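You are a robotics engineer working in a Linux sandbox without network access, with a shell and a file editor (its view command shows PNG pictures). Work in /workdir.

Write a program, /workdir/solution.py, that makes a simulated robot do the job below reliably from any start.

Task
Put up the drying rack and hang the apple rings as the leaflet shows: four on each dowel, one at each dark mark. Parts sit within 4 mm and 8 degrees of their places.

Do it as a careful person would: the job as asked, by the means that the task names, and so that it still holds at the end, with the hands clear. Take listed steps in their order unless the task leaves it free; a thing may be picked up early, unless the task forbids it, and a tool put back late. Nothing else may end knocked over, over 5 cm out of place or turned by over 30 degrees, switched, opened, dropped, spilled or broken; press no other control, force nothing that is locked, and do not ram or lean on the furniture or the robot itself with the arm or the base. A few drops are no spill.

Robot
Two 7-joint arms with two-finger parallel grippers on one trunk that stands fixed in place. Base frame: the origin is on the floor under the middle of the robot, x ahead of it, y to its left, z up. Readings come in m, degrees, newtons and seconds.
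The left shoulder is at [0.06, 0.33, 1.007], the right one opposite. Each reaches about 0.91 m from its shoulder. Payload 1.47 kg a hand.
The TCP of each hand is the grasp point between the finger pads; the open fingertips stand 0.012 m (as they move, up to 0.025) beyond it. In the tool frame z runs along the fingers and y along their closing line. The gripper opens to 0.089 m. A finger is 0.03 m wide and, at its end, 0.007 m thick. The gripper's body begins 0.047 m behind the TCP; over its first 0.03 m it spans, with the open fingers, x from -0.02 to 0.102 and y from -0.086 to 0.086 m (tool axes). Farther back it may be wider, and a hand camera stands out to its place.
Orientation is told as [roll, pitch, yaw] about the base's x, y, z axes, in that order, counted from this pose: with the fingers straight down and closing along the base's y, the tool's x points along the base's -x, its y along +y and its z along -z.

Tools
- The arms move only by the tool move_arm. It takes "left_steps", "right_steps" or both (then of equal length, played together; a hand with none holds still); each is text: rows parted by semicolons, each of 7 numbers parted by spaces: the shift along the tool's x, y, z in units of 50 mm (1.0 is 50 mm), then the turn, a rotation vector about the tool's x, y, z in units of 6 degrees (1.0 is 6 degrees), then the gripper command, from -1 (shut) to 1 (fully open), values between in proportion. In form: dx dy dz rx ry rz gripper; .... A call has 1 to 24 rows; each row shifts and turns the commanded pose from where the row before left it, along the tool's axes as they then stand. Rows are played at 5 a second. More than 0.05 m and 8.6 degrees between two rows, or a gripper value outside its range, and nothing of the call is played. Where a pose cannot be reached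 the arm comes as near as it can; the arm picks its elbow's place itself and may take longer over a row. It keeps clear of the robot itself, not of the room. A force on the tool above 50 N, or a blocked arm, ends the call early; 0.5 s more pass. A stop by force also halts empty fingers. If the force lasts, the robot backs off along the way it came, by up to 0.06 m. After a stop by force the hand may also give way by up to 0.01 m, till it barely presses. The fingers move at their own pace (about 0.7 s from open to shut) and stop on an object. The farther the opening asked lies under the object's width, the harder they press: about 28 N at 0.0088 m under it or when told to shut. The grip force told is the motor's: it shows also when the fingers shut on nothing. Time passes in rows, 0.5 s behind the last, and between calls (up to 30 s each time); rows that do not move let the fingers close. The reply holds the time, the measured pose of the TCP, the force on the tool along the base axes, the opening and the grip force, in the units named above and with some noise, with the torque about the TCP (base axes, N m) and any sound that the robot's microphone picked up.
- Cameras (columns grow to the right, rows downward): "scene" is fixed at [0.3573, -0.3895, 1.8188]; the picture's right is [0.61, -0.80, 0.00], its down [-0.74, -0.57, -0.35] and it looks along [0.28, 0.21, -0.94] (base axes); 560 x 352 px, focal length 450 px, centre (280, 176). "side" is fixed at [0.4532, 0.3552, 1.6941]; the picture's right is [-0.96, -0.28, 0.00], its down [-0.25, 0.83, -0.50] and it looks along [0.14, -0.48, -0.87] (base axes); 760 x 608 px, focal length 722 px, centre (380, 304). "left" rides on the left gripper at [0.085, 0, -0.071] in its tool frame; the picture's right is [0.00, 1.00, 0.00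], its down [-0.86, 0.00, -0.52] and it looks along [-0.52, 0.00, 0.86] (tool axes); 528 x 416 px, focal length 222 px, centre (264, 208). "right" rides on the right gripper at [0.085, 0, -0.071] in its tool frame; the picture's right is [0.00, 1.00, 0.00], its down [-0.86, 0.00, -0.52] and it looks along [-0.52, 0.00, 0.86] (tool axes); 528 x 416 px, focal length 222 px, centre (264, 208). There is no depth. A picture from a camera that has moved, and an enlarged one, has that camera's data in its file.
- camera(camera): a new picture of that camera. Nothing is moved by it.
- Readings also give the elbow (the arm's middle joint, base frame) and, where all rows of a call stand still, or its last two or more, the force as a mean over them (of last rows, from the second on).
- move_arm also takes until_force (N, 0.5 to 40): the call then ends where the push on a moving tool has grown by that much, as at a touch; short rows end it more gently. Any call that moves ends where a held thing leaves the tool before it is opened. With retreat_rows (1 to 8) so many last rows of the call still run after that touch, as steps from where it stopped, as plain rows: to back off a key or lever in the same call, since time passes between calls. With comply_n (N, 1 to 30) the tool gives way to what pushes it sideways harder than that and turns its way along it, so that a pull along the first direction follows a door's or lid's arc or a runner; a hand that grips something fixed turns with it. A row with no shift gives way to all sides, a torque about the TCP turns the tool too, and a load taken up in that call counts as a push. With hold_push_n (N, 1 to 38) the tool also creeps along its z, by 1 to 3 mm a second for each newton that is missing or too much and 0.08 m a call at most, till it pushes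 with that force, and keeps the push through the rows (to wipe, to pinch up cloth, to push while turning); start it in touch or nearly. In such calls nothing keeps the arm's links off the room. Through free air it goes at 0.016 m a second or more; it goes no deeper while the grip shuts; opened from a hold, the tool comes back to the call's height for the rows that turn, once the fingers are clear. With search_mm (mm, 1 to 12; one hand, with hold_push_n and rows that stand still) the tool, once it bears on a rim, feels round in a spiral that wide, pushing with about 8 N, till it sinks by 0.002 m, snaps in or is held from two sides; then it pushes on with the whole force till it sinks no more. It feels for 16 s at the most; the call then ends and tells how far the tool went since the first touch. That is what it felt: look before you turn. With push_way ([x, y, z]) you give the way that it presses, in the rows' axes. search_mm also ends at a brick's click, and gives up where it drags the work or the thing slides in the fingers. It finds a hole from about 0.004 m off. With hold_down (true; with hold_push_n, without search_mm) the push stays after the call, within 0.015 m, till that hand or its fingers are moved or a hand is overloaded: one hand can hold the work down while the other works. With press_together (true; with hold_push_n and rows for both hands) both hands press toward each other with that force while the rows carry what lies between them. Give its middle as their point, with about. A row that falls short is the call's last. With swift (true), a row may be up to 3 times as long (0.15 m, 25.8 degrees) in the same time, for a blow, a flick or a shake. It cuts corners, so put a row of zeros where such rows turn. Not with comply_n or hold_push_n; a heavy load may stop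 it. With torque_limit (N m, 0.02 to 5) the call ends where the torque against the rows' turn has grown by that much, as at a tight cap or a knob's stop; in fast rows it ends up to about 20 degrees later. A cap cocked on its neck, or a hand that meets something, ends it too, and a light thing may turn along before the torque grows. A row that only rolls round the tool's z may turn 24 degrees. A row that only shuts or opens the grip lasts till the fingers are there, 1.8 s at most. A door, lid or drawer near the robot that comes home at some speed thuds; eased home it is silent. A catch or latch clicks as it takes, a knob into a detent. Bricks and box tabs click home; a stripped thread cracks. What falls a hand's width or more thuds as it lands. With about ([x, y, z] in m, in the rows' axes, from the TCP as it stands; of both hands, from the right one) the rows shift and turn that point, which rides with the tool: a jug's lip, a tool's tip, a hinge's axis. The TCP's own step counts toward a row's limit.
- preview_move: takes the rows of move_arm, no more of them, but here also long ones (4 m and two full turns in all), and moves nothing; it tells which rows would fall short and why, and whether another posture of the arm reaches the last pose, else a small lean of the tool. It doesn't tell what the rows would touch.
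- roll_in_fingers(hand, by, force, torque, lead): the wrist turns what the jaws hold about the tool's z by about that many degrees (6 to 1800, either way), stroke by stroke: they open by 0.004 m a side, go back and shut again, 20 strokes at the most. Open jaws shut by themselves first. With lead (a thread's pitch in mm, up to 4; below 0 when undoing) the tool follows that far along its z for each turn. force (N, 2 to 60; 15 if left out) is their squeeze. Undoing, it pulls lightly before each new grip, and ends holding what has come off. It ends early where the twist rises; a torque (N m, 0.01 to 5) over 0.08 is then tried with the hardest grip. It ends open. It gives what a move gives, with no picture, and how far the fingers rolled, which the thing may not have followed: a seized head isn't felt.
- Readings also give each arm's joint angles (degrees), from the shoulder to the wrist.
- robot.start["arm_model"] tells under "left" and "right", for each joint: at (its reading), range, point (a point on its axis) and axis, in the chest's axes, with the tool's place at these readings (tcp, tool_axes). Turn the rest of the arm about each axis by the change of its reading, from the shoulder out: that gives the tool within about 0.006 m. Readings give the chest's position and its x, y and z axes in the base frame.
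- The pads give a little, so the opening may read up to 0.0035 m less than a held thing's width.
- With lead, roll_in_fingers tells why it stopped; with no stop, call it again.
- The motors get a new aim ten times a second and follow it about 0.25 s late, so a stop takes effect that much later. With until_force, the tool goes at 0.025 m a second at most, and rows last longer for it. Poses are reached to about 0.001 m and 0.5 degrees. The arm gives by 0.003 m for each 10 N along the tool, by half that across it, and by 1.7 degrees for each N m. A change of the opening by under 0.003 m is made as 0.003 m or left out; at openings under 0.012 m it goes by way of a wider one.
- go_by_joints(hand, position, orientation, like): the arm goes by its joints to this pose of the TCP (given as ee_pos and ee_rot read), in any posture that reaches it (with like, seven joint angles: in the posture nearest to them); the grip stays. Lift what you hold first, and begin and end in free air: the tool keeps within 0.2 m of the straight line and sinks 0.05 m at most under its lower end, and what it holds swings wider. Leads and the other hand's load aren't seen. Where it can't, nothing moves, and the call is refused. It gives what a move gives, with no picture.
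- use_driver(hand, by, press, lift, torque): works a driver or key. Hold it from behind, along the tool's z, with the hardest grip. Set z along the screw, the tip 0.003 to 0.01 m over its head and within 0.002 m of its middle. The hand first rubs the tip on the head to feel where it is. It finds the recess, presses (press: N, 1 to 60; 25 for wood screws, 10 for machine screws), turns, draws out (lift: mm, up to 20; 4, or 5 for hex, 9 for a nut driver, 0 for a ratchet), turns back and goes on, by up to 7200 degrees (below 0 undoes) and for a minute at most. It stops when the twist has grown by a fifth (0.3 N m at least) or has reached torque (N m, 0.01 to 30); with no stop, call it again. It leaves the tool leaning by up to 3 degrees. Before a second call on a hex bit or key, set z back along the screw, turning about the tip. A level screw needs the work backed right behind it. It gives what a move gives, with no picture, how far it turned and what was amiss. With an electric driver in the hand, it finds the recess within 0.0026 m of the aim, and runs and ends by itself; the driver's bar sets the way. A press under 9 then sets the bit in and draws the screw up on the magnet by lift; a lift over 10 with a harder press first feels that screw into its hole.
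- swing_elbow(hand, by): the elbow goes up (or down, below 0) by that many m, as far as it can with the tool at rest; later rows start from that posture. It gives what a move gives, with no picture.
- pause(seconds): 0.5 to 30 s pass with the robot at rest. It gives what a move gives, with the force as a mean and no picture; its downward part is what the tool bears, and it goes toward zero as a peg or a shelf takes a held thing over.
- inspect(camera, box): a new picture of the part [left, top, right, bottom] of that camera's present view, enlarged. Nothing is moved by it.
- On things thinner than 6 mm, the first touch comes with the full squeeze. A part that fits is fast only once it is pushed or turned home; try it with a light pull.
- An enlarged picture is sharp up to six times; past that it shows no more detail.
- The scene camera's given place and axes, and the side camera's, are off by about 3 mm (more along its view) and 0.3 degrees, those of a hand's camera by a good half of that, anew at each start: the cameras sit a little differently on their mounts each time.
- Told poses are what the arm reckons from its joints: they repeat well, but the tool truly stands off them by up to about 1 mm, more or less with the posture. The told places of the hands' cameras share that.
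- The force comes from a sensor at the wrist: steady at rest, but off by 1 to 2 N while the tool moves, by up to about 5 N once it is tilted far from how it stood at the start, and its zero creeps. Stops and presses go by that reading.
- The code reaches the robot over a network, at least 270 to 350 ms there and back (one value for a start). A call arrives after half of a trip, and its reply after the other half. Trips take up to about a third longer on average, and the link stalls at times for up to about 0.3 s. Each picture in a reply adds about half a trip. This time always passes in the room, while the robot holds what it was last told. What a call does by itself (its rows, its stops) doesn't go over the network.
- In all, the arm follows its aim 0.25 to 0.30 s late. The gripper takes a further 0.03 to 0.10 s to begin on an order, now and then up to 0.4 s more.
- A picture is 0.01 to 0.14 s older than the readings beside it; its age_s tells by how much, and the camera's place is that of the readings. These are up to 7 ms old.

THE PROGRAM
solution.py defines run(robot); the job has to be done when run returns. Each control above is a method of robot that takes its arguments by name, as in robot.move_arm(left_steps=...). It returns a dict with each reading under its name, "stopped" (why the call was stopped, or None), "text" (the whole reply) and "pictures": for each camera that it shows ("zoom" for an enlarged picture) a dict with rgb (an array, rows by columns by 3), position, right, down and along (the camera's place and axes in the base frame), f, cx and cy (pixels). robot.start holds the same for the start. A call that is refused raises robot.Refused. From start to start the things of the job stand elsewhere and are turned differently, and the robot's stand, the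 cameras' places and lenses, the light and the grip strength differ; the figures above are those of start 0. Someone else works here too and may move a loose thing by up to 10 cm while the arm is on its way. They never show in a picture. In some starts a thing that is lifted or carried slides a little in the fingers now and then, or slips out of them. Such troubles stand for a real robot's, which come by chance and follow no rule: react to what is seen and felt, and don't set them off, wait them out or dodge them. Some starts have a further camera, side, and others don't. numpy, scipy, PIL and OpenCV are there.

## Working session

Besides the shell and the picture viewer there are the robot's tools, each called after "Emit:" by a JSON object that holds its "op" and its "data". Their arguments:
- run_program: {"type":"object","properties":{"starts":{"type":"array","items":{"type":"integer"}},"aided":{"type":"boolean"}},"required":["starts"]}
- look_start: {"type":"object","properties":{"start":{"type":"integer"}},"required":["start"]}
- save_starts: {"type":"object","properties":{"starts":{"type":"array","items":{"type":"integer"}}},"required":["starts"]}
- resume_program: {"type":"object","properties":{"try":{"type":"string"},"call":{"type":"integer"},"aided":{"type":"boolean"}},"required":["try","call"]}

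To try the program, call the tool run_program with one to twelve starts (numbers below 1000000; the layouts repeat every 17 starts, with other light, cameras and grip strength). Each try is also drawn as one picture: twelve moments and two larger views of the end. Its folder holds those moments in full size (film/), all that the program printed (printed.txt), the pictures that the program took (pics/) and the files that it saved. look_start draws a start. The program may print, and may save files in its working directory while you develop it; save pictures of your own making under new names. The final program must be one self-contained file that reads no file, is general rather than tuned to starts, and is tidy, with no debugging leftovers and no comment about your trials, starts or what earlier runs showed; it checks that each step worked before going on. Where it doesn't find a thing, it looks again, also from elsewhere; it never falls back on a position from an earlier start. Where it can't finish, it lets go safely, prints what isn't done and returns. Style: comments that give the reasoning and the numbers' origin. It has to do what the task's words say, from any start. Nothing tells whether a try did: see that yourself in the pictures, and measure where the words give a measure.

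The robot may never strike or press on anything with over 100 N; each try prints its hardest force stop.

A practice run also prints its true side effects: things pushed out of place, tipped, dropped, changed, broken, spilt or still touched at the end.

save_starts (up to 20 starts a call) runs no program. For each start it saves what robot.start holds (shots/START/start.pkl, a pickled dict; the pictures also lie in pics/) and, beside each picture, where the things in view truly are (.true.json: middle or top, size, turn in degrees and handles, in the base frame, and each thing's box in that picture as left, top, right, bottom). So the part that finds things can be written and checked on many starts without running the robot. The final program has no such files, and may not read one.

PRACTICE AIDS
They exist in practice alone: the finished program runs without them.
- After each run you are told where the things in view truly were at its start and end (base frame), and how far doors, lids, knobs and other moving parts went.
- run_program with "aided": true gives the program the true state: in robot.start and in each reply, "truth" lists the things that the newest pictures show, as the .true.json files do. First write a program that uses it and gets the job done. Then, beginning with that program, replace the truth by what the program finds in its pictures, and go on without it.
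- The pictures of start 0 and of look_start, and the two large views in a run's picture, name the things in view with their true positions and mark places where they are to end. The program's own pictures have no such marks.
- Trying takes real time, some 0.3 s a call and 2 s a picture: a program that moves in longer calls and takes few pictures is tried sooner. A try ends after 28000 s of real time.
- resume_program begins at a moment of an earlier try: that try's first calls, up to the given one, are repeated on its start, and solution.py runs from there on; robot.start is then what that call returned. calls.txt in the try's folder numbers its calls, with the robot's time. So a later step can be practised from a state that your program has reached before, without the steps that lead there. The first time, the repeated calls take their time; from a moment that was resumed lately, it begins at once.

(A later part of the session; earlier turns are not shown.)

View /workdir/pics/w_sheet046.png

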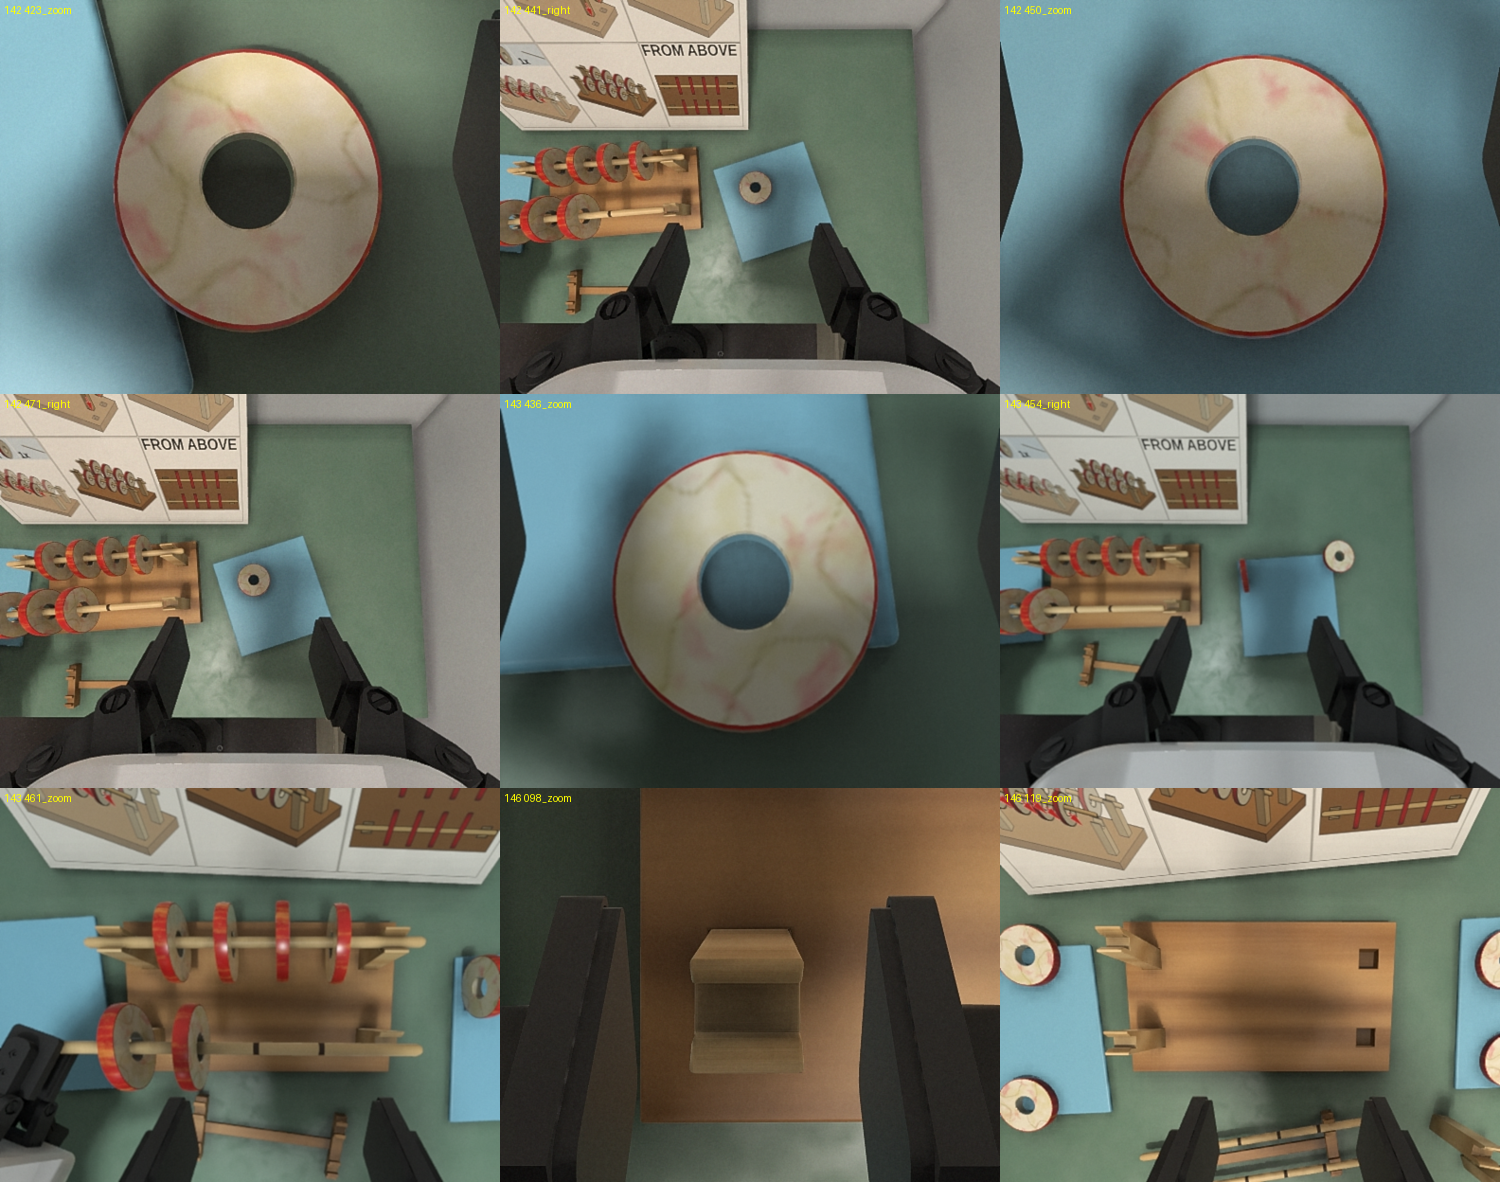

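```bash
cd /workdir && cmp solution.py runs/046_start148/solution.py && echo identical && grep -n "^import\|^from" solution.py
```

```text
identical
8:import collections
9:import itertools
10:from functools import partial
12:import cv2
13:import numpy as np
14:from scipy.optimize import linprog
15:from scipy.spatial.transform import Rotation
```

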